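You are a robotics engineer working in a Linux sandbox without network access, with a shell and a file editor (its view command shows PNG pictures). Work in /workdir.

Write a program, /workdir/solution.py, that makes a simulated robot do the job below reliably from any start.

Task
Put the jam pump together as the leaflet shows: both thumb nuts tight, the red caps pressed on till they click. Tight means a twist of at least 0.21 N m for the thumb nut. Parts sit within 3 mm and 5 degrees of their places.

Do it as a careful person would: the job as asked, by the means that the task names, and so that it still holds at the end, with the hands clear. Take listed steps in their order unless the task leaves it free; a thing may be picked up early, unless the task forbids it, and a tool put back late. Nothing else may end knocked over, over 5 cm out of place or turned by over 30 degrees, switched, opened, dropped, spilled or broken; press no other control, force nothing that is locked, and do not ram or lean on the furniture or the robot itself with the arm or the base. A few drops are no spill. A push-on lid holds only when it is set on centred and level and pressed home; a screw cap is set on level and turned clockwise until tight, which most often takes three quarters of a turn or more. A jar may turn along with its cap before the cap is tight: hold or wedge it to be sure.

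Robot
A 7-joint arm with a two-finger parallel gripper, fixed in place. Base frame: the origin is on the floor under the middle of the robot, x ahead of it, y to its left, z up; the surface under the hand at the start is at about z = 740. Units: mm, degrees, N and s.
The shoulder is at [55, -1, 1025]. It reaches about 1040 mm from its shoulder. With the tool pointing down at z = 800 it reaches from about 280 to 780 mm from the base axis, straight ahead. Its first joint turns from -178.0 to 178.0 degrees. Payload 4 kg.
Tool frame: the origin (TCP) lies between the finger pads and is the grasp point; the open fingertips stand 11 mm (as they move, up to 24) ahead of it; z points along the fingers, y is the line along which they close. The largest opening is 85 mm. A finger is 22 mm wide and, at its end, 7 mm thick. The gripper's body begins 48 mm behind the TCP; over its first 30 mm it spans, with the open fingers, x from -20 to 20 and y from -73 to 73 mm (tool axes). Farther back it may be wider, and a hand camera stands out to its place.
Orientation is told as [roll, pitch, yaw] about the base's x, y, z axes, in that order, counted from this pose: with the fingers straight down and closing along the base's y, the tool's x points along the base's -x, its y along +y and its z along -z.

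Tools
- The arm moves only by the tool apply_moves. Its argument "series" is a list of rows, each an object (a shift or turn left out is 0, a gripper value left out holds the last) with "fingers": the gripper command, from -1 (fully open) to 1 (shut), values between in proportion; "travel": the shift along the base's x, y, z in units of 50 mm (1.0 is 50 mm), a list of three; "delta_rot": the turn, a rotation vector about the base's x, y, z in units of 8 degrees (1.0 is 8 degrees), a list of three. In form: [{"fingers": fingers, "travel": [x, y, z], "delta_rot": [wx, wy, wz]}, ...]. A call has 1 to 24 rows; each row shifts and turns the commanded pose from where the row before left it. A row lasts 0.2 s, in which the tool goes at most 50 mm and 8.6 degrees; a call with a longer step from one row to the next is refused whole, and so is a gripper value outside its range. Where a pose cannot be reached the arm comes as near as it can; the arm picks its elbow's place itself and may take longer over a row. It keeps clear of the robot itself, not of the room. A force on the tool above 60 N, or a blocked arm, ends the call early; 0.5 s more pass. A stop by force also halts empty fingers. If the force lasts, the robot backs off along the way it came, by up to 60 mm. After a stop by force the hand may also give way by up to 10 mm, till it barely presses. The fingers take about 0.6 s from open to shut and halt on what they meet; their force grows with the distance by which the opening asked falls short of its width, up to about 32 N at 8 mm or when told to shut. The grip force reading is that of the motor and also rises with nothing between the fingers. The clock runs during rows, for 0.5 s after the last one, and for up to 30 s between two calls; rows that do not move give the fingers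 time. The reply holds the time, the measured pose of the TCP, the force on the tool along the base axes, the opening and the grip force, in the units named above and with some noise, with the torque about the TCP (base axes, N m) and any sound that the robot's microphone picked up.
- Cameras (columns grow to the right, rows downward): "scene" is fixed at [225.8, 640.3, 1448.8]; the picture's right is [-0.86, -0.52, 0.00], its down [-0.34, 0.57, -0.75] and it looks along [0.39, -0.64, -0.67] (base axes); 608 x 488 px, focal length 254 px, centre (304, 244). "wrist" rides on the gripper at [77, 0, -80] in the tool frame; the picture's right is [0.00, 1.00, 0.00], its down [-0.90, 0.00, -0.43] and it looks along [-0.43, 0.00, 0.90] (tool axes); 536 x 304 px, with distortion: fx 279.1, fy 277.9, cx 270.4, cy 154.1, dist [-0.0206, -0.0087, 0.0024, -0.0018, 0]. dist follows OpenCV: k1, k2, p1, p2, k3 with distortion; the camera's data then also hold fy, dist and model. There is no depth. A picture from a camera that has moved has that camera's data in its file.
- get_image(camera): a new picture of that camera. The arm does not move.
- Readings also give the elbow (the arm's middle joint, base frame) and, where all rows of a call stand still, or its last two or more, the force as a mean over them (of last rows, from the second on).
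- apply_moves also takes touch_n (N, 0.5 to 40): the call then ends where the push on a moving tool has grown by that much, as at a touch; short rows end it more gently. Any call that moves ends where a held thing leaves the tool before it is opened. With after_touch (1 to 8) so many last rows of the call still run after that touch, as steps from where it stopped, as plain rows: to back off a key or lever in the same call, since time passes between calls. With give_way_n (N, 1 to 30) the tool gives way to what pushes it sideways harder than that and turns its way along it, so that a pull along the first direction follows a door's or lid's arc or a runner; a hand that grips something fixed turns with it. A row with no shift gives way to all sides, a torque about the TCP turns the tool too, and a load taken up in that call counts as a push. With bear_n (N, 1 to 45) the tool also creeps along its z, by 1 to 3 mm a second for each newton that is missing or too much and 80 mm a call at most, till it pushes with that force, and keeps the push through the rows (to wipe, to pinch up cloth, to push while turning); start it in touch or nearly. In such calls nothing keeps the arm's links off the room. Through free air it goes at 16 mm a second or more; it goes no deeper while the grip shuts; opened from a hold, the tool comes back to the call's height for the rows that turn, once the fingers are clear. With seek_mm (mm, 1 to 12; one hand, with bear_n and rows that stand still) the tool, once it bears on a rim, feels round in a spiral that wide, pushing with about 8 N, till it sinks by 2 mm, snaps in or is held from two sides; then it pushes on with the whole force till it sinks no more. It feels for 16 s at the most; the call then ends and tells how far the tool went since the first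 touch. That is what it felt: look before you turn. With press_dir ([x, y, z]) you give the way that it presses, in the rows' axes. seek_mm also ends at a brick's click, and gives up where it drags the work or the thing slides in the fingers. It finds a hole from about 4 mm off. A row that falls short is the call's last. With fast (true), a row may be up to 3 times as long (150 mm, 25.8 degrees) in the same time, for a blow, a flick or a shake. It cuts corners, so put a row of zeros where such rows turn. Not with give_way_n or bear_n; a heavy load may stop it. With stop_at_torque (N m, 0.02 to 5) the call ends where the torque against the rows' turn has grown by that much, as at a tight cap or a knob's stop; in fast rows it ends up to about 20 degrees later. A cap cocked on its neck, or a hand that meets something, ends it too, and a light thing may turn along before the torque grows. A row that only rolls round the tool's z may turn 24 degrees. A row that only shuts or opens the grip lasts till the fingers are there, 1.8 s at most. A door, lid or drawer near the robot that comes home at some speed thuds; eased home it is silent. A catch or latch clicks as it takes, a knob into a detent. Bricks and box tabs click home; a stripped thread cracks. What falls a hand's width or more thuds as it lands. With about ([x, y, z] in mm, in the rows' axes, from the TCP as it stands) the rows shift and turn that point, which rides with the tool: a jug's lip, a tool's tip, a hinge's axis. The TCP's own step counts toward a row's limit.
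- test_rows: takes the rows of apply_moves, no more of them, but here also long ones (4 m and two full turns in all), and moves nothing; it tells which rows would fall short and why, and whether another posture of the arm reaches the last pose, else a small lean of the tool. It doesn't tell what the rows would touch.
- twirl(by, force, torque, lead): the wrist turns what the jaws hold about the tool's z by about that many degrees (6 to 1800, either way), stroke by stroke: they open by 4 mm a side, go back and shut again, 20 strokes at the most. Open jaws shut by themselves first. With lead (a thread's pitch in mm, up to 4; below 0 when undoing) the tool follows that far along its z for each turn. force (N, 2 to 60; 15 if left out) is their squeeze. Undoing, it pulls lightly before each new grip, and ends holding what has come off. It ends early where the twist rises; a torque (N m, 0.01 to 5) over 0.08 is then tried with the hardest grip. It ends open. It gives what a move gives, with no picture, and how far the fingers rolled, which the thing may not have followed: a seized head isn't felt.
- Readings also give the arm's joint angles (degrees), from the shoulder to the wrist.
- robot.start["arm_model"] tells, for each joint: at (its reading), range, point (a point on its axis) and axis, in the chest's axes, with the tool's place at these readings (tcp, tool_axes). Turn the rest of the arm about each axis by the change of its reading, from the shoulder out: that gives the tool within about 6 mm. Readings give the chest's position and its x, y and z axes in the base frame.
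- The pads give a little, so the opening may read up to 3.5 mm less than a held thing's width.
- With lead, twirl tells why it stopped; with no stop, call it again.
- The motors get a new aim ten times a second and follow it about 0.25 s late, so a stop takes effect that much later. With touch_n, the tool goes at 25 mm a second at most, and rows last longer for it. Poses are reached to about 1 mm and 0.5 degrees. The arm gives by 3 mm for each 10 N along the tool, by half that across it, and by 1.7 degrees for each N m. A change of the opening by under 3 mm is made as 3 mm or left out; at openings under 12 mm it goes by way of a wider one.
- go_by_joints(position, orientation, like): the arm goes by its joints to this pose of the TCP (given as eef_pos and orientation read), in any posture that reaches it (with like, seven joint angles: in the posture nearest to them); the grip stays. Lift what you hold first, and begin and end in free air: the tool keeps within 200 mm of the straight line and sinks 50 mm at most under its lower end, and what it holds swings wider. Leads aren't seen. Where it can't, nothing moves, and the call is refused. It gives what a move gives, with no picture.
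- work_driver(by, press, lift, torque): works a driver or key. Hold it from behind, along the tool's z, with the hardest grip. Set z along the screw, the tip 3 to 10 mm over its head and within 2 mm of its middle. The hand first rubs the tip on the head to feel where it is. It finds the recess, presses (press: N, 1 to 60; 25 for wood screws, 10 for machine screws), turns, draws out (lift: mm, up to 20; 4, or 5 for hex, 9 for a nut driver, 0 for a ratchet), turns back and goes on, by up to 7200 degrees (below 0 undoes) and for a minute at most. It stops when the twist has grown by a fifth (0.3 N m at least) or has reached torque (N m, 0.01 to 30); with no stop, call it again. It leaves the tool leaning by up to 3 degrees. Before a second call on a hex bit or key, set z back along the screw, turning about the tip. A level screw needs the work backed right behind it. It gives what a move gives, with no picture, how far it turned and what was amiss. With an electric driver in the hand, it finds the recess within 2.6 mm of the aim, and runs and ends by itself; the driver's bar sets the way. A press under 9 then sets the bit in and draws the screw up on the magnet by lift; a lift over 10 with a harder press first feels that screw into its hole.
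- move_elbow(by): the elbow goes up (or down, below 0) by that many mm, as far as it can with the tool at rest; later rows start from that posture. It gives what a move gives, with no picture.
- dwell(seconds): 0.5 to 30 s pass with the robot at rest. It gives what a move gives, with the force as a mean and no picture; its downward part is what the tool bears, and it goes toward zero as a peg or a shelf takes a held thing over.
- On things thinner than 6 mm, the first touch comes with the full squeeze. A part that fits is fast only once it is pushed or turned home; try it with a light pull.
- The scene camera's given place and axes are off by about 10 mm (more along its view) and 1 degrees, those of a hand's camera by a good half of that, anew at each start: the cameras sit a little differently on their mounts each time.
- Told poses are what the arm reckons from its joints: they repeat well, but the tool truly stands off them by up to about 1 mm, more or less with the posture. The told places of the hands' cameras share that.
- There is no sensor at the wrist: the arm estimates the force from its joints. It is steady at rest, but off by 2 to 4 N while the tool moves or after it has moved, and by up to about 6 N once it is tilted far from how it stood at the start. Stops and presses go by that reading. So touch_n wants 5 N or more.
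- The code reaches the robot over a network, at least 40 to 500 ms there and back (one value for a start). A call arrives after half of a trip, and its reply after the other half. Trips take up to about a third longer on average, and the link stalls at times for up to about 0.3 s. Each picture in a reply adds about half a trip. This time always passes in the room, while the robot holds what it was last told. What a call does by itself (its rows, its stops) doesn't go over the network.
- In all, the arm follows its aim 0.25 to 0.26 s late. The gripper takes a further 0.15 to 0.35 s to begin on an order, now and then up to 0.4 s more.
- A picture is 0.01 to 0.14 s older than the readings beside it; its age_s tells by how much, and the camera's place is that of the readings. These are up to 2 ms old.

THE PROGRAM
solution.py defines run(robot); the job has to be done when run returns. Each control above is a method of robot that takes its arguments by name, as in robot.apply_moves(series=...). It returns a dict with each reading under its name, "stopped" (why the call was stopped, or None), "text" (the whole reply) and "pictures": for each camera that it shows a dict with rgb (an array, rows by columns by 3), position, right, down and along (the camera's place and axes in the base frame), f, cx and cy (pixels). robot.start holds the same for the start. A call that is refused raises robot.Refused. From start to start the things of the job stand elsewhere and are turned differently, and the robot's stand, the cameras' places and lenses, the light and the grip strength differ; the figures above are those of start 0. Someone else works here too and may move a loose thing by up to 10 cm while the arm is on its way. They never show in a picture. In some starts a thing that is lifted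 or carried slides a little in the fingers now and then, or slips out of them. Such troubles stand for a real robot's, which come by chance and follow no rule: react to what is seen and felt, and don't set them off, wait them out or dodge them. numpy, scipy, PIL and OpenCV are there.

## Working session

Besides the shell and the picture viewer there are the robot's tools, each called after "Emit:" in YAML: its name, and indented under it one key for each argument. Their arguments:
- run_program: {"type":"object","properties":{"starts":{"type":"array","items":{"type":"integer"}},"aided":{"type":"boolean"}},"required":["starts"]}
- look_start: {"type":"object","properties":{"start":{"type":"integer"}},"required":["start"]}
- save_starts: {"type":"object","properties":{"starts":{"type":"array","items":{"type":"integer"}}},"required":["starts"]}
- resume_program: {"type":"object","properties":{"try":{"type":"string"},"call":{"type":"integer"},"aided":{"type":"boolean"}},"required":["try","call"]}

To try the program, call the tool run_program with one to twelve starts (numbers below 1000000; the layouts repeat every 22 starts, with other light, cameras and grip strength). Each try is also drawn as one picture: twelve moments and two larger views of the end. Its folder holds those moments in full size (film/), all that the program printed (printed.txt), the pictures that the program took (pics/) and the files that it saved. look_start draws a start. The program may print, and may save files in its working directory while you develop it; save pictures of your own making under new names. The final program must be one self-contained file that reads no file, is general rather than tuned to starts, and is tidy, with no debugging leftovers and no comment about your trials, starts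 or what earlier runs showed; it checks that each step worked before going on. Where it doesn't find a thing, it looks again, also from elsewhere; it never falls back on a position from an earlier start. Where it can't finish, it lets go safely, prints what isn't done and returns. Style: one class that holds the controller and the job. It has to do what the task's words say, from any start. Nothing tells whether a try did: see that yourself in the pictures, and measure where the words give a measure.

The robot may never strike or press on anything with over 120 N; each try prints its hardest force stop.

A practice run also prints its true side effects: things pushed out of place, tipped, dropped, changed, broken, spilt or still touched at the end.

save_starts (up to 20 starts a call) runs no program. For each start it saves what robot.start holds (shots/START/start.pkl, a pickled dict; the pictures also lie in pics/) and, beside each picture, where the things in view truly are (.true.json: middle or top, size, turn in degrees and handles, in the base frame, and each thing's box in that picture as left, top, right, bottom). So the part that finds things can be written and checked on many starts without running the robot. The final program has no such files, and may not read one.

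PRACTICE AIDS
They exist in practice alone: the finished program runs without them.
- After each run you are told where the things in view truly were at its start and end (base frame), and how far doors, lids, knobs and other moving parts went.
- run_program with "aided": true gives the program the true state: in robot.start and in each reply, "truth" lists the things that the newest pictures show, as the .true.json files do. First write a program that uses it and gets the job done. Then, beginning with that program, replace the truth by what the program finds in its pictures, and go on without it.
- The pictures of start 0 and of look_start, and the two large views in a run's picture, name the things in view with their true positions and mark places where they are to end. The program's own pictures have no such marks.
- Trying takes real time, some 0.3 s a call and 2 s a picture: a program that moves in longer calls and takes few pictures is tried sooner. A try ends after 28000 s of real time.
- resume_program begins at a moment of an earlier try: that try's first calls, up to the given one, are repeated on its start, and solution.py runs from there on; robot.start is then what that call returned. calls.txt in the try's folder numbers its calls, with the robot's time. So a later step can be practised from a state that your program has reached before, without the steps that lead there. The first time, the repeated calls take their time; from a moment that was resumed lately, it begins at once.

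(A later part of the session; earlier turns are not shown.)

```bash
cd /workdir; ls; wc -l src/*; cat src/00_head.py src/10_geom.py src/20_hand.py
```

```text
__pycache__
dev
pics
runs
shots
solution.py
src
start0
   78 src/00_head.py
  179 src/10_geom.py
   97 src/20_hand.py
  330 src/30_image.py
  268 src/40_motion.py
  248 src/50_survey.py
  175 src/60_handle.py
  184 src/70_job.py
 1559 total
"""Puts the jam pump together in the order of its leaflet.

The hand camera is calibrated on the kit itself. Every thing is a small solid model whose edges are
fitted to the pictures; grasps and paths are planned against these models. Units: mm, degrees, N.
"""
from collections import namedtuple
from functools import cache
from itertools import product
from types import SimpleNamespace

import cv2
import numpy as np
from numpy.linalg import inv, norm
from scipy.spatial import KDTree
from scipy.spatial.transform import Rotation

X, Y, Z = np.eye(3)
FINGERS_DOWN = np.diag([-1.0, 1.0, -1.0])
WIDEST = 85.0

# A shape is a list of prisms along its z; hy is None for a round one; holes are (x, y, radius).
Prism = namedtuple("Prism", "x y z0 z1 hx hy holes")
RIM, FAR_RIM, MOUTH, FAR_MOUTH, FLANK = range(5)
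EDGE_WEIGHTS = np.array([1.0, 0.7, 1.4, 0.3, 0.7])


def box(length, width, z0, z1, x=0.0, y=0.0, holes=()):
    return Prism(x, y, z0, z1, length / 2, width / 2, tuple((at, 0.0, d / 2) for at, d in holes))


def rod(diameter, z0, z1, x=0.0, y=0.0, bore=0.0):
    return Prism(x, y, z0, z1, diameter / 2, None, ((x, y, bore / 2),) if bore else ())


PORTS, STUDS, CUPS = (-50, 0, 50), (-98, 98), (-60, 0, 60)
CUP_ROW, BOARD, THREAD, PITCH = 66, 6, 7.5, 1.25
SHAPES = {
    "body": [box(268, 80, 0, BOARD), box(228, 56, BOARD, 46, holes=[(x, 12.5) for x in PORTS])]
            + [rod(7.8, 46, 140, x) for x in STUDS] + [box(14, 23, 17, 31, x, -39.5) for x in PORTS]
            + [rod(11, BOARD, 9, x, y) for x in (-124, 124) for y in (-31, 31)],
    "rack": [box(176, 200, 0, BOARD)] + [rod(38, BOARD, 21.5, x, CUP_ROW, 29.8) for x in CUPS]
            + [rod(21, BOARD, 24, x, -68, 12.2) for x in CUPS] + [rod(25, BOARD, 23, x, -2) for x in CUPS],
    "mat": [box(150, 200, 0, BOARD)],
    "rest": [box(10, 160, 0, 14, x) for x in (-75, 75)] + [box(140, 24, 0, 4)],
    "shut pads": [box(22, 11.4, -13.2, 20.8)],
    "leaflet": [box(421, 298, -2, 0, y=149)],
    "leaflet stand": [box(423, 298, -140, 0, y=149)],
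    "next station": [box(400, 300, 0, 300, -680, 270), box(400, 90, 0, 55, -650, 95), box(400, 380, 0, 1, -640, -50)],
    "seat plate": [box(227.7, 51.7, 0, 10, holes=[(x, 37.5) for x in PORTS] + [(x, 9.5) for x in STUDS])],
    "clamp plate": [box(228, 48, 0, 10, holes=[(x, 13.5) for x in PORTS] + [(x, 9.4) for x in STUDS])],
    "yoke bar": [box(128, 24, 0, 12, holes=[(x, 9.4) for x in PORTS])],
    "check valve": [rod(10.8, 0, 16), rod(22.8, 16, 27.7)],
    "cylinder": [rod(35.5, 0, 69, bore=28.3)],
    "piston": [rod(26.7, 0, 21), rod(11.8, 21, 91), rod(7.8, 91, 111.8), rod(5.7, 111.8, 113)],
    "thumb nut": [rod(17, 0, 7, bore=8.3), rod(29.4, 7, 20, bore=8.3)],
    "rod cap": [rod(18.5, 0, 16.5), rod(8.2, 0, 1)],
}
OFF_LIMITS = ("leaflet stand", "next station")
COLOURS = {"seat plate": "blue", "check valve": "orange", "thumb nut": "brass", "yoke bar": "black",
           "rod cap": "red", "rack": "green", "mat": "green", "rest": "green"}
# How well the pictures bear out the edges of a part that is seen clearly.
CLEARLY = {"seat plate": 0.2, "check valve": 0.16, "cylinder": 0.13, "piston": 0.08, "clamp plate": 0.18,
           "thumb nut": 0.16, "yoke bar": 0.2, "rod cap": 0.16}
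HUES = {"red": (-13, 17), "orange": (28, 24), "brass": (83, 27), "green": (168, 23), "blue": (220, 20)}

# One step of the leaflet: where along the body the parts go and how high they end, how far they slide
# in, how far above their places they may be let go, and the thing that shows where those places are.
Step = namedtuple("Step", "kind places z entry drops guide")
STEPS = (Step("seat plate", (0,), 46, 94, (1, 3), "body"),
         Step("check valve", PORTS, 30, 16, (7, 9, 10.5), "body"),
         Step("cylinder", PORTS, 46, 12, (1,), "seat plate"),
         Step("piston", PORTS, 58, 58, (1, 8), "cylinder"),
         Step("clamp plate", (0,), 116, 55, (1,), "body"),
         Step("thumb nut", STUDS, 126, 14, (8,), "body"),
         Step("yoke bar", (0,), 150, 21, (1,), "clamp plate"),
         Step("rod cap", PORTS, 162, 9, (2,), "yoke bar"))
# Where the camera stands over the station (across, away) and how far the hand tilts to see all of it.
OVERVIEWS = ((280, 0, 27), (260, -210, 17), (0, -230, 15), (-260, -210, 17), (-280, 20, 27))


# ---------------------------------------------------------------- geometry

def unit(v):
    v = np.asarray(v, float)
    return v / np.maximum(np.linalg.norm(v, axis=-1, keepdims=True), 1e-12)


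def turn(axis, degrees):
    """Rotation matrix about an axis."""
    return Rotation.from_rotvec(unit(axis) * np.radians(degrees)).as_matrix()


def turn_between(a, b):
    """The smallest rotation that takes direction a to direction b."""
    axis = np.cross(a, b)
    if np.linalg.norm(axis) < 1e-9:
        axis = np.cross(a, X if abs(a[0]) < 0.9 else Y)
    return turn(axis, angle(a, b))


def rotvec(R):
    return Rotation.from_matrix(R).as_rotvec(degrees=True)


def angle(a, b):
    return np.degrees(np.arccos(np.clip((unit(a) * unit(b)).sum(-1), -1, 1)))


def wrap(degrees):
    return (degrees + 180) % 360 - 180


def heading(v):
    return np.degrees(np.arctan2(v[..., 1], v[..., 0]))


def pose(p=(0, 0, 0), R=None):
    T = np.eye(4)
    T[:3, 3] = p
    if R is not None:
        T[:3, :3] = R
    return T


def shifted(T, by):
    return pose(T[:3, 3] + by, T[:3, :3])


def to_world(T, points):
    return np.asarray(points, float) @ T[:3, :3].T + T[:3, 3]


def to_local(T, points):
    return (np.asarray(points, float) - T[:3, 3]) @ T[:3, :3]


def nudged(T, twist):
    """T shifted by twist[:3] and turned about its own origin by twist[3:] (radians)."""
    return pose(T[:3, 3] + twist[:3], Rotation.from_rotvec(twist[3:]).as_matrix() @ T[:3, :3])


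def between(A, B, mm, degrees):
    """Poses on the straight way from A to B (B included) in steps of at most mm and degrees."""
    twist = np.r_[B[:3, 3] - A[:3, 3], np.radians(rotvec(B[:3, :3] @ A[:3, :3].T))]
    n = int(np.ceil(max(norm(twist[:3]) / mm, np.degrees(norm(twist[3:])) / degrees, 1e-6)))
    return [nudged(A, twist * (i + 1) / n) for i in range(n)]


def grid(radius, step):
    """Level shifts that fill a circle."""
    ticks = np.arange(-int(radius / step), int(radius / step) + 1) * step
    return np.array([(x, y, 0.0) for x, y in product(ticks, ticks) if np.hypot(x, y) <= radius])


def bounding_radius(shape):
    return max(np.hypot(np.hypot(abs(p.x) + p.hx, abs(p.y) + (p.hy or 0)), max(-p.z0, p.z1)) for p in shape)


def distance_to(shape, q):
    """Signed distance from points q, given in the shape's frame, to the shape with its holes filled."""
    best = np.full(q.shape[:-1], np.inf)
    for p in shape:
        x, y = np.abs(q[..., 0] - p.x), np.abs(q[..., 1] - p.y)
        if p.hy is None:
            side = np.hypot(x, y) - p.hx
        else:
            x, y = x - p.hx, y - p.hy
            side = np.hypot(np.maximum(x, 0), np.maximum(y, 0)) + np.minimum(np.maximum(x, y), 0)
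        end = np.maximum(p.z0 - q[..., 2], q[..., 2] - p.z1)
        outside = np.hypot(np.maximum(side, 0), np.maximum(end, 0))
        best = np.minimum(best, outside + np.minimum(np.maximum(side, end), 0))
    return best


def cast(shape, eye, rays):
    """Distance along unit rays from eye to the shape, all in the shape's frame; inf where they miss."""
    rays = np.where(np.abs(rays) < 1e-9, 1e-9, rays)
    flat = rays[:, 0] ** 2 + rays[:, 1] ** 2

    def slab(axis, low, high):
        a, b = (low - eye[axis]) / rays[:, axis], (high - eye[axis]) / rays[:, axis]
        return np.minimum(a, b), np.maximum(a, b)

    def disc(x, y, r):
        dx, dy = eye[0] - x, eye[1] - y
        middle = -(dx * rays[:, 0] + dy * rays[:, 1]) / flat
        square = middle ** 2 - (dx * dx + dy * dy - r * r) / flat
        half = np.where(square > 0, np.sqrt(np.abs(square)), -1.0)
        return middle - half, middle + half

    best = np.full(len(rays), np.inf)
    for p in shape:
        spans = [slab(2, p.z0, p.z1)]
        if p.hy is None:
            spans.append(disc(p.x, p.y, p.hx))
        else:
            spans += [slab(0, p.x - p.hx, p.x + p.hx), slab(1, p.y - p.hy, p.y + p.hy)]
        enter, leave = np.max([s[0] for s in spans], 0), np.min([s[1] for s in spans], 0)
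        for hole in p.holes:
            a, b = disc(*hole)
            enter = np.where((a < enter) & (enter < b), b, enter)
        best = np.where((enter < leave) & (enter > 0), np.minimum(best, enter), best)
    return best


def outline(shape, eye, step):
    """Points on the edges of a shape that face the eye, about step mm apart.

    Columns: point (0:3), tangent (3:6), way out of the material (6:9), kind of edge (9), prism (10).
    """
    rows = []

    def add(points, tangents, outward, kind, index):
        block = np.empty((len(points), 11))
        block[:, 0:3], block[:, 3:6], block[:, 6:9], block[:, 9:] = points, tangents, outward, (kind, index)
        rows.append(block)

    def spread(half):
        n = max(2, int(2 * half / step))
        return ((np.arange(n) + 0.5) / n * 2 - 1) * half

    def circle(x, y, r):
        a = np.linspace(0, 2 * np.pi, max(12, int(2 * np.pi * r / step)), endpoint=False)
        out = np.c_[np.cos(a), np.sin(a), 0 * a]
        return out * r + (x, y, 0), out

    for index, p in enumerate(shape):
        centre = np.array([p.x, p.y, 0.0])
        if p.hy is None:
            contours = [(*circle(p.x, p.y, p.hx), RIM)]
            toward = (eye - centre) * (1, 1, 0)
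            graze = np.degrees(np.arccos(min(1.0, p.hx / max(norm(toward), 1e-6))))
            grazing = [turn(Z, s * graze) @ unit(toward) for s in (1, -1)] if graze > 10 else []
            uprights = [(centre + out * p.hx, out) for out in grazing]
        else:
            contours = []
            for out, half, along in ((X, p.hx, p.hy), (-X, p.hx, p.hy), (Y, p.hy, p.hx), (-Y, p.hy, p.hx)):
                points = centre + out * half + spread(along)[:, None] * np.array([-out[1], out[0], 0])
                contours.append((points, np.tile(out, (len(points), 1)), RIM))
            corners = [(centre + (sx * p.hx, sy * p.hy, 0), np.array([sx, sy, 0.0]))
                       for sx in (1, -1) for sy in (1, -1)]
            uprights = [(c, out) for c, out in corners if ((eye - c) * out).max() > 0]
        for hole in p.holes:
            points, out = circle(*hole)
            contours.append((points, -out, MOUTH))
        for points, out, kind in contours:
            tangents = np.c_[-out[:, 1], out[:, 0], out[:, 2]]
            wall_seen = ((eye - points) * out).sum(1) > 0
            for z, sign in ((p.z1, 1), (p.z0, -1)):
                if (eye[2] - z) * sign > 0:
                    add(points + z * Z, tangents, out, kind, index)
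                else:
                    add(points[wall_seen] + z * Z, tangents[wall_seen], sign * Z, kind + 1, index)
        heights = ((p.z0 + p.z1) / 2 + spread((p.z1 - p.z0) / 2))[:, None] * Z
        for foot, out in uprights:
            add(foot + heights, Z, out, FLANK, index)
    return np.vstack(rows)


# ---------------------------------------------------------------- the hand

def fingertip(gap):
    """How far the fingertips stand ahead of the TCP at this opening; they swing on a link."""
    return np.sqrt(57.5 ** 2 - (37 - (WIDEST - gap) / 2) ** 2) - 33.2


def hand_spheres(gap):
    """Spheres (x, y, z, radius) that fill fingers, gripper, camera and wrist, in the tool frame."""
    tip, pad = fingertip(gap), gap / 2
    finger = [(x, pad + 3.5, tip - 3.5 - z, 3.5) for x in (-7.5, -2.5, 2.5, 7.5) for z in range(0, 31, 6)]
    finger += [(x, pad + 8.5, tip - z, 5) for x in (-3, 3) for z in (11, 19, 27, 35)]
    finger += [(x, pad + y, tip - z, 9) for x in (-9, 0, 9) for y, z in ((8, 46), (20, 49))]
    for x, k in product((-9, 9), (0, 0.33, 0.67, 1)):
        finger.append((x, (1 - k) * (pad + 21) + k * 58, (1 - k) * (tip - 54) - k * (66 + gap / 4), 10))
        finger.append((x, (1 - k) * (pad + 6) + k * 13, (1 - k) * (tip - 50) - k * 80, 9))
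    body = [(0, -15, -68, 20), (0, 15, -68, 20), (0, 0, -112, 40), (0, 0, -140, 42), (84, 0, -93, 21),
            (55, 0, -110, 11), (-44, 0, -97, 21), (-44, 0, -115, 21), (0, 0, -185, 72)]
    body += [(0, 0, z, 50) for z in (-230, -270, -310)]
    return np.array(finger + [(x, -y, z, r) for x, y, z, r in finger] + body, float)


def finger_shape(gap):
    """What the fingers hide from the hand camera, with a little to spare, in the tool frame."""
    tip, pad = fingertip(gap), gap / 2
    return [prism for s in (1, -1) for prism in (
        box(24, 9.5, tip - 38, tip + 1.5, y=s * (pad + 3.5)), box(19, 9, tip - 38, tip - 2, y=s * (pad + 12)),
        box(40, 18, tip - 75, tip - 38, y=s * (pad + 7)), box(30, 20, tip - 75, tip - 41, y=s * (pad + 23)),
        box(30, 40, -90, tip - 52, y=s * (pad + 30)))]


@cache
def hull_of(kind):
    """Points on the surface of a kind of thing."""
    points = []
    for p in SHAPES[kind]:
        if p.hy is None:
            around = [(p.hx * np.cos(a), p.hx * np.sin(a)) for a in np.arange(12) * np.pi / 6]
        else:
            around = product(np.linspace(-p.hx, p.hx, int(p.hx / 4.5) + 2), (-p.hy, 0, p.hy))
        levels = np.linspace(p.z0, p.z1, int((p.z1 - p.z0) / 14) + 2)
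        points += [(p.x + x, p.y + y, z) for (x, y), z in product(around, levels)]
    return np.array(points)


def gripped(kind):
    """The prism by which a kind of part is held."""
    return SHAPES[kind][int(kind in ("check valve", "piston", "thumb nut"))]


def width_of(kind):
    return 2 * (gripped(kind).hy or gripped(kind).hx)


def spins_of(kind):
    """Turns about its own z that leave a part as it is."""
    return np.array([pose(R=turn(Z, a)) for a in range(0, 360, 180 if gripped(kind).hy else 15)])


def symmetries_of(kind):
    spins, flip = spins_of(kind), pose(Z * gripped(kind).z1, turn(X, 180))
    return np.vstack([spins, flip @ spins]) if len(SHAPES[kind]) == 1 else spins


@cache
def grips_of(kind):
    """Ways to have a part between the pads: the tool's pose in the part's frame as it is held and as it is
    taken, the width that the fingers then span, and how poor a hold it is. A plate or bar that is hard to
    reach may be taken askew: it lines up with the pads as they shut.
    """
    p, width = gripped(kind), width_of(kind)
    tip, spheres, middle = fingertip(width), hand_spheres(width), Z * (p.z0 + p.z1) / 2
    face = np.array(list(product(np.arange(-p.hx, p.hx) if p.hy else [0], [0], np.linspace(p.z0, p.z1, 30))))
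    askew = [(0, 0)]
    if p.hy:
        contacts = product([middle + X * x for x in (0, -20, 20, -45, 45)], [0], (-2, 0, 1.5, 3, 5, 8))
        askew += [(0, roll) for roll in (-9, -6, -3, 3, 6, 9)]
        askew += [(sign * skew, 0) for sign in (1, -1) for skew in (10, 20, 30, 40, 50) if skew * p.hx < 3300]
    elif p.z1 - p.z0 > 30:
        contacts = product([Z * z for z in np.arange(p.z1 - 6, p.z0, -11)], (0, -5, 5), (5, 12))
    else:
        contacts = product([middle], (0, -3, 3, -6, 6, -9, 9), (-1, 1, 3, 5, 8))
    ways = []
    for (spot, across, depth), pitch in product(contacts, range(-170, 181, 10)):
        R = FINGERS_DOWN @ turn(Y, pitch)
        T = pose(spot - R @ (across, 0, tip - depth), R)
        on_pad = to_local(T, face)
        hold = np.minimum(11 - np.abs(on_pad[:, 0]), tip - on_pad[:, 2]).max()
        if hold > 3.5 and (distance_to(SHAPES[kind], to_world(T, spheres[:, :3])) - spheres[:, 3]).min() > -0.3:
            cost = 0.12 * (11 - hold) ** 2 + 0.1 * (12 - depth) + 0.15 * abs(spot[0])
            for skew, roll in askew[:1 if spot[0] else None]:
                taken = pose(spot, turn(Z, skew) @ turn(X, roll)) @ pose(-spot) @ T
                span = (width + 24 * np.sin(np.radians(abs(skew)))) / np.cos(np.radians(skew)) + abs(roll) / 6
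                ways.append((T, taken, span, cost + 0.4 * abs(roll) + 0.2 * abs(skew) + 4 * bool(skew)))
    return [np.array(column) for column in zip(*ways)]
```

```bash
cd /workdir; cat src/30_image.py src/40_motion.py
```

```text
# ---------------------------------------------------------------- things and pictures

def new_thing(kind, T, shape=None):
    """A solid at the pose T. While it is held, grip is its pose in the tool frame."""
    shape = shape or SHAPES[kind]
    height = max(p.z1 for p in shape)
    return SimpleNamespace(kind=kind, T=T, shape=shape, height=height, radius=bounding_radius(shape),
                           span=np.hypot(height, 2 * max(p.hx for p in shape)), quality=0.0, level=True,
                           fitted=False, lost=False, tries=0, grip=None)


def middle_of(thing):
    return to_world(thing.T, Z * thing.height / 2)


def bottom_of(part):
    return to_world(part.T, hull_of(part.kind))[:, 2].min()


def top_of(thing):
    return thing.T[2, 3] + max(thing.T[2, 2], 0) * thing.height + norm(thing.T[2, :2]) * thing.radius


def camera_pose(picture):
    axes = np.column_stack([picture["right"], picture["down"], picture["along"]])
    return pose(picture["position"], Rotation.from_matrix(axes).as_matrix())


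def new_view(picture, T):
    """A picture freed of its distortion, with the camera's pose T."""
    f, c = np.array([picture["f"], picture.get("fy", picture["f"])]), np.array([picture["cx"], picture["cy"]])
    rgb = np.asarray(picture["rgb"], np.float32)
    if "dist" in picture:
        K = np.array([[f[0], 0, c[0]], [0, f[1], c[1]], [0, 0, 1]])
        maps = cv2.initUndistortRectifyMap(K, np.array(picture["dist"]), None, K, rgb.shape[1::-1], cv2.CV_32FC1)
        rgb = np.clip(cv2.remap(rgb, *maps, cv2.INTER_CUBIC, borderMode=cv2.BORDER_REPLICATE), 0, 255)
    return SimpleNamespace(rgb=rgb, T=T, f=f, c=c, size=np.array(rgb.shape[1::-1]), tool=None, fingers=[], cache={})


def project(view, points):
    q = to_local(view.T, points)
    return q[..., :2] / np.maximum(q[..., 2:], 1.0) * view.f + view.c


def rays_of(view, pixels):
    flat = (np.asarray(pixels, float) - view.c) / view.f
    return unit(np.concatenate([flat, np.ones(flat.shape[:-1] + (1,))], -1) @ view.T[:3, :3].T)


def on_level(view, pixels, z):
    """Where the rays through pixels meet the level z."""
    rays, eye = rays_of(view, pixels), view.T[:3, 3]
    return eye + rays * (z - eye[2]) / np.minimum(rays[..., 2:], -0.05)


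def colour_mask(view, colour):
    """Where a picture that is balanced on the table has this colour."""
    if colour not in view.cache:
        rgb = cv2.GaussianBlur(view.rgb, (0, 0), 0.7) + 4
        chroma = -np.diff(np.log(rgb), axis=2)
        if colour == "black":
            mask = (rgb.mean(2) < 0.5 * np.percentile(rgb, 65)) & (norm(chroma, axis=2) < 0.27)
        else:
            hue, spread = HUES[colour]
            mask = (np.abs(wrap(heading(chroma) - hue)) < spread) & (norm(chroma, axis=2) > 0.24)
        view.cache[colour] = mask.astype(np.uint8)
    return view.cache[colour]


def table_balance(rgb):
    """Gains that turn the table, which fills most of the picture, into a middle grey."""
    pixels = np.asarray(rgb, np.float32).reshape(-1, 3)
    low, high = np.percentile(pixels.sum(1), (45, 90))
    return 150 / np.maximum(np.median(pixels[(pixels.sum(1) >= low) & (pixels.sum(1) <= high)], 0), 1)


def patches(view, mask, z, least=12):
    """For each patch of a mask, seen as lying on the level z: its middle, length, width, heading and area."""
    found = []
    for contour in cv2.findContours(mask, cv2.RETR_EXTERNAL, cv2.CHAIN_APPROX_NONE)[0]:
        if cv2.contourArea(contour) >= least:
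            flat = on_level(view, contour[:, 0], z)[:, :2].astype(np.float32)
            middle, (a, b), way = cv2.minAreaRect(flat)
            found.append(SimpleNamespace(middle=np.r_[middle, z], length=max(a, b), width=min(a, b),
                                         heading=way + 90 * (b > a), area=cv2.contourArea(flat)))
    return found


def grown(image, pixels):
    return cv2.dilate(image, cv2.getStructuringElement(cv2.MORPH_ELLIPSE, (2 * pixels + 1,) * 2))


def thin_edges(view):
    """The picture's edges, one pixel wide, as cosine and sine of twice the angle of their normals."""
    if "edges" not in view.cache:
        tone = np.log(cv2.GaussianBlur(view.rgb, (0, 0), 0.8) + 25)
        gx, gy = cv2.Scharr(tone, -1, 1, 0) / 32, cv2.Scharr(tone, -1, 0, 1) / 32
        doubled = np.dstack([(gx * gx - gy * gy).sum(2), 2 * (gx * gy).sum(2)])
        strength, way = np.sqrt(norm(doubled, axis=2)), np.radians(heading(doubled)) / 2
        rows, columns = np.indices(strength.shape, np.float32)
        beside = [cv2.remap(strength, columns + s * np.cos(way), rows + s * np.sin(way), cv2.INTER_LINEAR)
                  for s in (-1, 1, -3, 3)]
        relief = strength - np.minimum(beside[2], beside[3]) - np.median(strength)
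        weight = np.clip((relief - 0.006) / 0.025, 0, 1) * (strength >= np.maximum(beside[0], beside[1]))
        view.cache["edges"] = (unit(doubled) * weight[..., None]).astype(np.float32)
    return view.cache["edges"]


def spread_edges(edges, blur):
    field = cv2.GaussianBlur(edges, (0, 0), blur) * np.float32(2.7 * blur)
    return field / np.maximum(norm(field, axis=2, keepdims=True), 1)


def render(view, things, table):
    """For each pixel: its ray, how far it gets, and the index of the thing that it meets (-1: the table)."""
    eye, rays = view.T[:3, 3], rays_of(view, np.dstack(np.meshgrid(*map(np.arange, view.size))))
    depth = (table - eye[2]) / np.minimum(rays[..., 2], -0.05)
    owner = np.full(depth.shape, -1)
    for index, thing in enumerate(things):
        for p in thing.shape:
            corners = product((p.x - p.hx, p.x + p.hx), (p.y - (p.hy or p.hx), p.y + (p.hy or p.hx)), (p.z0, p.z1))
            pixels = project(view, to_world(thing.T, list(corners)))
            (left, top), (right, bottom) = np.clip([pixels.min(0), pixels.max(0) + 2], 0, view.size).astype(int)
            window = np.s_[top:bottom, left:right]
            hit = cast([p], to_local(thing.T, eye), rays[window].reshape(-1, 3) @ thing.T[:3, :3])
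            hit = hit.reshape(depth[window].shape)
            owner[window][hit < depth[window]] = index
            depth[window] = np.minimum(depth[window], hit)
    return rays, depth, owner


def own_edges(view, thing, step):
    """The edges that a thing does not hide itself: points, pixels, outward normals in the picture and kinds."""
    eye = to_local(thing.T, view.T[:3, 3])
    edges = outline(thing.shape, eye, step)
    sight = edges[:, :3] - eye
    edges = edges[cast(thing.shape, eye, unit(sight)) > norm(sight, axis=1) - 0.8]
    points = to_world(thing.T, edges[:, :3])
    pixels = project(view, points)
    along, outward = (project(view, points + 0.1 * edges[:, k:k + 3] @ thing.T[:3, :3].T) - pixels for k in (3, 6))
    normals = unit(along)[:, ::-1] * (1, -1)
    normals[(normals * outward).sum(1) < 0] *= -1
    return points, pixels, normals, edges[:, 9].astype(int)


def unhidden(eye, points, things):
    """Which points none of the things hides from the eye."""
    rays, distance, seen = unit(points - eye), norm(points - eye, axis=1), np.ones(len(points), bool)
    for thing in things:
        near = seen & (norm(np.cross(thing.T[:3, 3] - eye, rays), axis=1) < thing.radius)
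        if near.any():
            seen[near] = cast(thing.shape, to_local(thing.T, eye), rays[near] @ thing.T[:3, :3]) > distance[near] - 3
    return seen


def in_sight(view, points, others):
    """Which points lie in the picture and are not hidden by other things."""
    pixels = project(view, points)
    return ((pixels > 4) & (pixels < view.size - 5)).all(1) & unhidden(view.T[:3, 3], points, others)


def match_edges(view, thing, others, reach):
    """Looks, up to reach pixels to both sides of each visible edge of a thing, for the edge in the picture.

    Gives the points, their offsets and weights, and by how many pixels a shift of a point moves its edge.
    """
    step = 3 * norm(view.T[:3, 3] - middle_of(thing)) / view.f[0]
    edges = own_edges(view, thing, step)
    hiding = [] if thing.kind == "shut pads" else [other for other in (*view.fingers, *others) if other is not thing]
    seen = in_sight(view, edges[0], hiding)
    points, pixels, normals, kinds = (column[seen] for column in edges)
    if not seen.any():
        return points, np.zeros(0), np.zeros(0), points
    across = np.arange(-reach - 1.5, reach + 1.6, 0.5)
    lines = (pixels[:, None] + across[:, None] * normals[:, None]).astype(np.float32)
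    along = (normals[:, None, ::-1] * (1, -1)).astype(np.float32)
    profile = sum(cv2.remap(view.rgb, lines + s * along, None, cv2.INTER_CUBIC, borderMode=cv2.BORDER_REPLICATE)
                  for s in (-1, 0, 1)) / 3
    rise, across = profile[:, 4:] - profile[:, :-4], across[3:-3]
    slope = norm(rise, axis=2)
    if thing.kind == "cylinder":
        slope[(rise.sum(2) > 0) & np.isin(kinds, (RIM, MOUTH))[:, None]] = 0  # its end is a bright ring
    if thing.kind == "seat plate" and reach > 5:
        slope[rise[..., 0] - rise[..., 2] < 15] = 0  # the blue ends there
    peaks = slope[:, 1:-1] * (slope[:, 1:-1] >= slope[:, 2:]) * (slope[:, 1:-1] > slope[:, :-2])
    best = (np.sqrt(peaks) * np.exp(-0.5 * (across / reach) ** 2)).argmax(1)
    before, peak, after = (slope[np.arange(len(best)), best + k] for k in range(3))
    weights = np.clip((peak - 8) / 30, 0, 1) * (peaks.max(1) > 0) * EDGE_WEIGHTS[kinds]
    offsets = (across[best] + 0.25 * (before - after) / np.minimum(before - 2 * peak + after, -1e-3)) * (weights > 0)
    q, scaled = to_local(view.T, points), normals * view.f
    gains = np.c_[scaled, -(scaled * q[:, :2]).sum(1) / q[:, 2]] / q[:, 2:] @ view.T[:3, :3].T
    return points, offsets, weights / (1 + (offsets / (0.35 * reach)) ** 2), gains


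def freedom(shifts=(), turns=()):
    """Ways in which a fit may move a thing: vectors as long as the likely shift (mm) or turn (degrees)."""
    return np.array([np.r_[s, 0, 0, 0] for s in shifts] + [np.r_[0, 0, 0, np.radians(t)] for t in turns]).T


ON_LEVEL = freedom((20 * X, 20 * Y), (10 * Z,))
FREE = freedom(20 * np.eye(3), 20 * np.eye(3))


def fit(thing, views, others, ways, reaches=(4, 2.5, 1.5, 1.5), pivot=None):
    """Moves a thing, in the given ways about a pivot, until its edges lie on those in the pictures."""
    frame = pose(middle_of(thing) if pivot is None else pivot)
    start, amounts = inv(frame) @ thing.T, np.zeros(ways.shape[1])
    for reach in reaches:
        centre = frame[:3, 3] + (ways @ amounts)[:3]
        stiffness, pull = np.eye(len(amounts)), -amounts
        for view in views:
            points, offsets, weights, gains = match_edges(view, thing, others, reach)
            J = np.c_[gains, np.cross(points - centre, gains)] @ ways
            stiffness, pull = stiffness + J.T @ (J * weights[:, None]), pull + J.T @ (weights * offsets)
        amounts = amounts + np.linalg.solve(stiffness, pull)
        thing.T = nudged(frame, ways @ amounts) @ start


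def evidence(view, kind, known, table):
    """What a picture says about where a thing of this kind may be, once the known things are taken out."""
    rays, depth, owner = render(view, [*known, *view.fingers], table)
    eye = view.T[:3, 3]
    explained = np.isin(owner, [len(known)] + [i for i, t in enumerate(known) if t.kind in (kind, *OFF_LIMITS)])
    explained = explained.astype(np.uint8)
    coloured = colour_mask(view, COLOURS[kind]) * (1 - grown(explained, 2)) if kind in COLOURS else None
    for thing in known if coloured is None else ():
        points, pixels, _, _ = own_edges(view, thing, 1.5 * norm(eye - middle_of(thing)) / view.f[0])
        columns, rows = np.clip(np.round(pixels), 0, view.size - 1).astype(int).T
        seen = grown(depth, 1)[rows, columns] > norm(points - eye, axis=1) - 4
        explained[rows[seen], columns[seen]] = 1
    likely = np.ones_like(explained) if coloured is None else grown(coloured, 3)
    edges = thin_edges(view) * (likely * (1 - 0.8 * grown(explained, 1)))[..., None].astype(np.float32)
    cue = norm(edges, axis=2) > 0.7 if coloured is None else grown(1 - coloured, 2) == 0
    depth[[0, -1]], depth[:, [0, -1]] = 0, 0
    cue &= depth > 0
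    return SimpleNamespace(view=view, depth=depth, doubt=0.6 - 0.35 * likely, cues=eye + rays[cue] * depth[cue, None],
                           rough=spread_edges(edges, 2.0), sharp=spread_edges(edges, 0.9))


def support(thing, evidences, shifts=np.zeros((1, 3)), sharp=True):
    """For each shift of a thing: how well the pictures bear out its edges; clutter gives about 0."""
    step = max(thing.radius / (25 if sharp else 12), 2 if sharp else 3)
    score, shown = np.zeros((2, len(shifts)))
    for e in evidences:
        points, _, normals, kinds = own_edges(e.view, thing, step)
        q = to_local(e.view.T, points).astype(np.float32) + (shifts @ e.view.T[:3, :3]).astype(np.float32)[:, None]
        columns, rows = (np.clip(q[..., k] / np.maximum(q[..., 2], 1) * e.view.f[k] + e.view.c[k] + 0.5,
                                 0, e.view.size[k] - 1).astype(int) for k in (0, 1))
        seen = e.depth[rows, columns] > np.sqrt(np.einsum("ijk,ijk->ij", q, q)) - 5
        doubled = np.c_[normals[:, 0] ** 2 - normals[:, 1] ** 2, 2 * normals[:, 0] * normals[:, 1]]
        agreement = np.einsum("ijk,jk->ij", (e.sharp if sharp else e.rough)[rows, columns], doubled)
        score += ((agreement - e.doubt[rows, columns]) * seen) @ EDGE_WEIGHTS[kinds] * step / (3.5 * thing.span)
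        shown += seen.mean(1)
    return (score - 0.08) / (shown + 0.4)


def is_round(thing):
    return thing.shape[0].hy is None


def attitudes(kind):
    """The ways in which a part can stand, lie and lean, as three lists."""
    def around(tilts, step, span=360, axis=Y):
        return [turn(Z, way) @ turn(axis, tilt) for tilt in tilts for way in np.arange(0, span, step)]

    if SHAPES[kind][0].hy is not None:
        step = 360 / SHAPES[kind][0].hx
        return around([0], step, 180), around([90], step, 180, X), around((5, 11, 20), step)
    if kind == "cylinder":
        return around([0], 360), around([90], 10, 180), around((14, 30, 45, 60, 75), 15)
    if kind == "piston":
        return around([0], 360), around([96], 8), around((8, 18, 30, 45, 60, 80, 110), 10)
    return around([0], 360), around([180], 360) + around([90], 20), around((22, 45, 68, 112, 135, 158), 30)


def crowds(points, radius, most):
    """The middles of the groups of points that cover most ground."""
    points = points[np.unique(np.round(points[:, :2] / 3), axis=0, return_index=True)[1]]
    middles = []
    while len(points) and len(middles) < most:
        counts = KDTree(points[:, :2]).query_ball_point(points[::3, :2], 0.8 * radius, return_length=True)
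        if counts.max() < 5:
            break
        near = norm(points[:, :2] - points[3 * counts.argmax(), :2], axis=1) < radius
        middles.append(points[near].mean(0))
        points = points[~near]
    return middles


def overlap(part, other):
    """Whether two fits of the same kind are so close that they must be one part."""
< truncated lines 294-339 >
...copy()
        self.opening = WIDEST
        model = robot.start["arm_model"]
        points = np.array(model["point"]) + robot.start["chest position"]
        self.shoulder = np.r_[points[0, :2], points[1, 2]]
        self.upper_arm, self.forearm = norm(points[3] - points[1]), norm(points[5] - points[3])
        self.hand_length = norm(self.tool[:3, 3] - points[5])
        self.told_mount = inv(self.tool) @ camera_pose(robot.start["pictures"]["wrist"])
        self.mount = self.told_mount.copy()
        self.table = 740.0
        self.balance = None
        self.things = []
        self.held = None
        self.clicked = False
        self.station = self.body = self.rack = None

    # ------------------------------------------------------------ the robot

    def note(self, reply):
        self.reply = reply
        R = Rotation.from_euler("xyz", reply["orientation"], degrees=True).as_matrix() @ FINGERS_DOWN
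        self.tool = pose(reply["eef_pos"], R)
        self.gap = reply["finger_gap"]
        self.force = np.array(reply.get("mean force", reply["force"]), float)

    def command(self, control, **arguments):
        try:
            reply = getattr(self.robot, control)(**arguments)
        except self.robot.Refused as refusal:
            raise RuntimeError(f"{control} was refused: {refusal}") from refusal
        if "eef_pos" in reply:
            self.note(reply)
        self.clicked |= any(sound in str(reply.get("heard")) for sound in ("snap", "click"))
        return reply

    def follow(self, poses, rest=0, **options):
        """Runs through the poses, one a row, then rests for some rows. Tells whether it got to the end."""
        poses = list(poses)
        poses += [poses[-1] if poses else self.aim] * rest
        fingers = float(np.clip(1 - 2 * self.opening / WIDEST, -1, 1))
        for first in range(0, len(poses), 24):
            rows, last = [], self.aim
            for T in poses[first:first + 24]:
                rows.append({"fingers": fingers, "travel": ((T[:3, 3] - last[:3, 3]) / 50).round(6).tolist(),
                             "delta_rot": (rotvec(T[:3, :3] @ last[:3, :3].T) / 8).round(6).tolist()})
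                last = T
            reply = self.command("apply_moves", series=rows, **options)
            ended = bool(reply["stopped"]) or "out of reach" in reply["text"]
            if ended and "on the row's line" in reply["text"]:
                way = unit(last[:3, 3] - self.aim[:3, 3])
                self.aim = shifted(self.aim, way * (way @ (self.tool[:3, 3] - self.aim[:3, 3])))
            else:
                self.aim = self.tool.copy() if ended else last
            if self.held and ("left the tool" in reply["text"] or self.gap < width_of(self.held.kind) - 5):
                self.held.T, self.held.lost = self.tool @ self.held.grip, True
                self.held = None
                raise RuntimeError("the part slipped out of the fingers")
            if ended:
                return False
        return True

    def move(self, goal, mm=45.0, rest=0, **options):
        return self.follow(between(self.aim, goal, mm, 8.0), rest, **options)

    def set_opening(self, opening):
        self.opening = opening
        self.follow([], rest=1)

    def settle(self, goal, point=(0, 0, 0), mm=0.5, degrees=2.0):
        """Goes to the goal in free air and corrects the aim until a point that rides with the tool is there."""
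        self.move(goal)
        for _ in range(3):
            miss = to_world(goal, point) - to_world(self.tool, point)
            twist = rotvec(goal[:3, :3] @ self.tool[:3, :3].T)
            if norm(miss) > 5 or norm(miss * (1, 1, 0.6)) < mm and abs(twist[2]) < degrees and norm(twist) < 0.9:
                return
            twist = 0.7 * np.radians(twist * (1 if norm(twist[:2]) > 0.5 else Z))
            self.move(nudged(self.aim, np.r_[0.7 * miss - np.cross(twist, self.tool[:3, :3] @ point), twist]))

    def advance(self, shift, push=8.0, mm=10.0):
        """Goes on by a shift for as long as a light push gets anywhere. Gives the part of the way that is left."""
        way, goal, end = unit(shift), shifted(self.aim, shift), self.tool[:3, 3] + shift
        for _ in range(6):
            before = self.tool[:3, 3]
            if self.move(goal, mm, touch_n=push) or way @ (self.tool[:3, 3] - before) < 1:
                break
        return way @ (end - self.tool[:3, 3])

    def roll(self, degrees, lead=0.0, pace=23.5, **options):
        """Rolls the tool about its z, following a thread of this lead. Gives how many degrees it got."""
        start, steps = self.tool, np.linspace(0, degrees, int(abs(degrees) / pace) + 2)[1:]
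        if self.follow([self.aim @ pose(Z * lead * a / 360, turn(Z, a)) for a in steps], **options):
            return degrees
        return degrees / 2 + wrap(heading(self.tool[:3, 0] @ start[:3, :3]) - degrees / 2)

    def back_off(self, mm=40.0):
        self.move(self.aim @ pose(-Z * mm), mm=20)

    # ------------------------------------------------------------ reach and room

    def posture(self, poses):
        """Joint angles, elbow and wrist for tool poses (n, 4, 4), with the elbow straight up."""
        R = poses[:, :3, :3]
        wrist = poses[:, :3, 3] - R[:, :, 2] * self.hand_length
        arm, a, b = wrist - self.shoulder, self.upper_arm, self.forearm
        q1 = np.arctan2(arm[:, 1], arm[:, 0])
        q4 = np.arccos(np.clip(((arm ** 2).sum(1) - a * a - b * b) / (2 * a * b), -1, 1))
        q2 = np.arctan2(norm(arm[:, :2], axis=1), arm[:, 2]) - np.arctan2(b * np.sin(q4), a + b * np.cos(q4))
        M = Rotation.from_euler("ZY", np.c_[q1, q2 + q4]).inv().as_matrix() @ R * (-1, -1, 1)
        joints = np.c_[q1, q2, 0 * q1, q4, -np.arctan2(M[:, 1, 2], M[:, 0, 2]),
                       np.arccos(np.clip(M[:, 2, 2], -1, 1)), -np.arctan2(M[:, 2, 1], -M[:, 2, 0])]
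        bent_back = np.abs(joints[:, 4]) > 1.8
        joints[bent_back, 4:] = np.radians(wrap(np.degrees(joints[bent_back, 4:]) * (1, -1, 1) + (180, 0, 180)))
        elbow = self.shoulder + a * np.c_[np.sin(q2) * np.cos(q1), np.sin(q2) * np.sin(q1), np.cos(q2)]
        return np.degrees(joints), elbow, wrist

    def reachable(self, poses):
        q = self.posture(np.array(poses))[0]
        in_range = ((q > (-165, -60, -1, 14, -105, -55, -164)) & (q < (165, 120, 1, 142, 105, 113, 164))).all(1)
        roll = q[:, 6] + q[:, 4] * np.cos(np.radians(q[:, 5]))
        return in_range & (np.abs(roll) < 164) & ((q[:, 5] > -12) | (np.abs(q[:, 4]) < 35))

    def clearance(self, centres, radii=0.0, ignore=(), table=True):
        """The room around spheres in the base frame, counted up to 60 mm."""
        room = np.minimum(centres[..., 2] - self.table - radii, 60) if table else np.full(centres.shape[:-1], 60.0)
        radii = np.broadcast_to(radii, room.shape)
        for thing in self.things:
            if thing is self.held or any(thing is other for other in ignore):
                continue
            near = norm(centres - thing.T[:3, 3], axis=-1) - radii < thing.radius + 60
            near &= centres[..., 2] - radii < top_of(thing) + 60
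            if near.any():
                distance = distance_to(thing.shape, to_local(thing.T, centres[near])) - radii[near]
                room[near] = np.minimum(room[near], distance)
        return room

    def hand_room(self, poses, gap, ignore=(), table=True):
        """The least room around hand and forearm at each pose. All but the fingers keep 5 mm more."""
        poses, spheres = np.array(poses), hand_spheres(gap)
        centres = spheres[:, :3] @ poses[:, :3, :3].transpose(0, 2, 1) + poses[:, None, :3, 3]
        _, elbow, wrist = self.posture(poses)
        forearm = wrist[:, None] + np.array([0.2, 0.4, 0.7])[:, None] * (elbow - wrist)[:, None]
        radii = np.r_[spheres[:, 3] + 5 * (spheres[:, 3] > 15), 58, 58, 58]
        return self.clearance(np.concatenate([centres, forearm], 1), radii, ignore, table).min(1)

    def part_room(self, thing, poses, ignore=(), table=True):
        """The least room around a part at each of its poses."""
        poses = np.array(poses)
        points = hull_of(thing.kind) @ poses[:, :3, :3].transpose(0, 2, 1) + poses[:, None, :3, 3]
        return self.clearance(points, 0.0, (thing, *ignore), table).min(1)

    def swing(self, start, goal):
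        """Poses from start to goal round the shoulder, with the wrist rolling the way that its range allows."""
        def split(T):
            arm = T[:3, 3] - self.shoulder
            local = turn(Z, -heading(arm)) @ T[:3, :3]
            lean = turn_between(-Z, local[:, 2])
            joint = self.posture(T[None])[0][0, 6]
            roll = joint + wrap(heading((lean.T @ local)[:, 0]) - joint)
            return np.r_[heading(arm), norm(arm[:2]), T[2, 3], roll, rotvec(lean)]

        def join(s):
            R = Rotation.from_rotvec(s[4:], degrees=True).as_matrix() @ turn(Z, s[3] + 180) @ FINGERS_DOWN
            return pose(np.r_[self.shoulder[:2], s[2]] + turn(Z, s[0]) @ X * s[1], turn(Z, s[0]) @ R)

        a, b = split(start), split(goal)
        rough = [join(a + (b - a) * k) for k in np.linspace(0, 1, 7)]
        pace = max(max(norm(B[:3, 3] - A[:3, 3]) / 47, norm(rotvec(B[:3, :3] @ A[:3, :3].T)) / 8.1)
                   for A, B in zip(rough, rough[1:]))
        n = max(1, int(np.ceil(6 * pace)))
        return [join(a + (b - a) * (i + 1) / n) for i in range(n)]

    def raised(self, T, height):
        """The pose lifted to at least this height, and drawn in as far as the arm's length then asks."""
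        T = shifted(T, Z * max(0.0, height - T[2, 3]))
        arm = T[:3, 3] - T[:3, 2] * self.hand_length - self.shoulder
        span = np.sqrt(max((self.upper_arm + self.forearm - 5) ** 2 - arm[2] ** 2, 0))
        return shifted(T, -unit(arm * (1, 1, 0)) * max(0.0, norm(arm[:2]) - span))

    def travel(self, goal):
        """Goes to the goal through free air: up as far as needed, across and down."""
        def room_at(poses):
            room = self.hand_room(poses, max(self.gap, self.opening))
            if self.held:
                room = np.minimum(room, self.part_room(self.held, np.array(poses) @ self.held.grip))
            return room

        if norm(self.tool[:3, 3] - self.aim[:3, 3]) > 1.5 or norm(rotvec(self.tool[:3, :3] @ self.aim[:3, :3].T)) > 1:
            self.aim = self.tool.copy()
        wanted = min(18.0, room_at([self.aim, goal]).min() - 1)
        best, most = None, -np.inf
        low = min(self.aim[2, 3], goal[2, 3])
        if not self.held and norm(goal[:2, 3] - self.aim[:2, 3]) > 150:
            low = max(low, self.table + 115)
        for height in np.arange(low, max(low, self.table + 400) + 1, 25):
            up, over = self.raised(self.aim, height), self.raised(goal, height)
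            across = self.swing(up, over)
            path = [*between(self.aim, up, 45, 8), up] if up[2, 3] > self.aim[2, 3] else []
            path += across + ([over] if over[2, 3] > goal[2, 3] else []) + between(over, goal, 45, 8)
            fine = [T for A, B in zip([self.aim] + path, path) for T in between(A, B, 16, 4.5)]
            from_ends = [min(norm(T[:2, 3] - E[:2, 3]) for E in (self.aim, goal)) for T in fine]
            spare = (room_at(fine) - np.minimum(wanted + 0.4 * np.array(from_ends), 22)).min()
            if spare > most:
                best, most = path, spare
            if spare >= 0:
                break
        if most < -14:
            raise RuntimeError("there is no free way for the hand")
        path = [T for A, B in zip([self.aim] + best, best) for T in between(A, B, 49.5, 8.5)]
        if not self.follow(path):
            raise RuntimeError(f"the arm stopped on its way: {self.reply['stopped'] or 'out of reach'}")

    def straighten_arm(self):
        """Brings elbow and wrist back to the posture that the planning expects, if they have drifted from it."""
        joints, elbow, _ = self.posture(self.tool[None])
        if norm(elbow[0] - self.reply["elbow"]) > 130 or abs(joints[0, 4] - self.reply["joint angles"][4]) > 90:
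            bearing = heading(self.body.T[:3, 3] - self.shoulder)
            goal = pose(np.r_[self.shoulder[:2], self.table + 340] + turn(Z, bearing) @ X * 470,
                        turn(Z, bearing) @ turn(Y, -15) @ turn(Z, 180) @ FINGERS_DOWN)
            self.move(self.raised(self.aim, self.table + 260))
            self.go_by_joints(goal)

    def go_by_joints(self, goal):
        angles = Rotation.from_matrix(goal[:3, :3] @ FINGERS_DOWN).as_euler("xyz", degrees=True)
        self.command("go_by_joints", position=goal[:3, 3].tolist(), orientation=angles.tolist(),
                     like=self.posture(goal[None])[0][0].tolist())
        self.aim = goal if norm(self.tool[:3, 3] - goal[:3, 3]) < 2 else self.tool.copy()

    def effort(self, poses):
        """About how many seconds it takes to get to each pose."""
        now = self.posture(self.aim[None])[0]
        return (np.abs(self.posture(np.array(poses))[0] - now) / (25, 25, 25, 40, 40, 40, 40)).max(1)

    def pointing_down_at(self, point, gap, ignore=()):
        """The upright tool pose that has its fingertips at a point and most room around the hand."""
        poses = np.array([pose(point + Z * fingertip(gap), turn(Z, a) @ FINGERS_DOWN) for a in range(0, 360, 10)])
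        room = self.hand_room(poses @ pose(-Z * 12), max(gap, self.opening), ignore)
        costs = self.effort(poses) + np.abs(self.posture(poses)[0][:, 6]) / 60 - np.minimum(room, 12)
        return poses[np.argmin(costs + 100 * ~self.reachable(poses))]

    def viewpoint(self, target, distance, side=0.0, lean=0.0):
        """A tool pose that shows the target from about this distance, side (a heading) and lean from above."""
        poses, costs = [], []
        wish = turn(Z, side) @ turn(Y, lean) @ Z
        inward = unit((self.shoulder - target) * (1, 1, 0))
        for pull, scale, inset in product((0, 0.2, 0.45, 0.8), (1, 1.25, 1.6), (10, 21)):
            back = unit(wish + pull * (inward + 0.5 * Z))
            base = turn_between(-Z, -back) @ FINGERS_DOWN @ turn(Y, inset)
            for R in Rotation.from_rotvec(np.outer(np.arange(0, 360, 15), back), degrees=True).as_matrix() @ base:
                poses.append(pose(target + back * distance * scale - R @ self.mount[:3, 3], R))
                costs.append(12 * pull + 8 * (scale - 1) + 0.3 * (inset < 15) + 4 * (1 + R[2, 2]))
        poses = np.array(poses)
        costs = costs + 0.6 * self.effort(poses) + np.abs(self.posture(poses)[0][:, 6]) / 200
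        usable = self.reachable(poses)
        poses = poses[usable][np.argsort(costs[usable])]
        for first in range(0, len(poses), 24):
            free = self.hand_room(poses[first:first + 24], max(self.gap, self.opening)) > 18
            if free.any():
                return poses[first + free.argmax()]
        raise RuntimeError("a place cannot be looked at")
```

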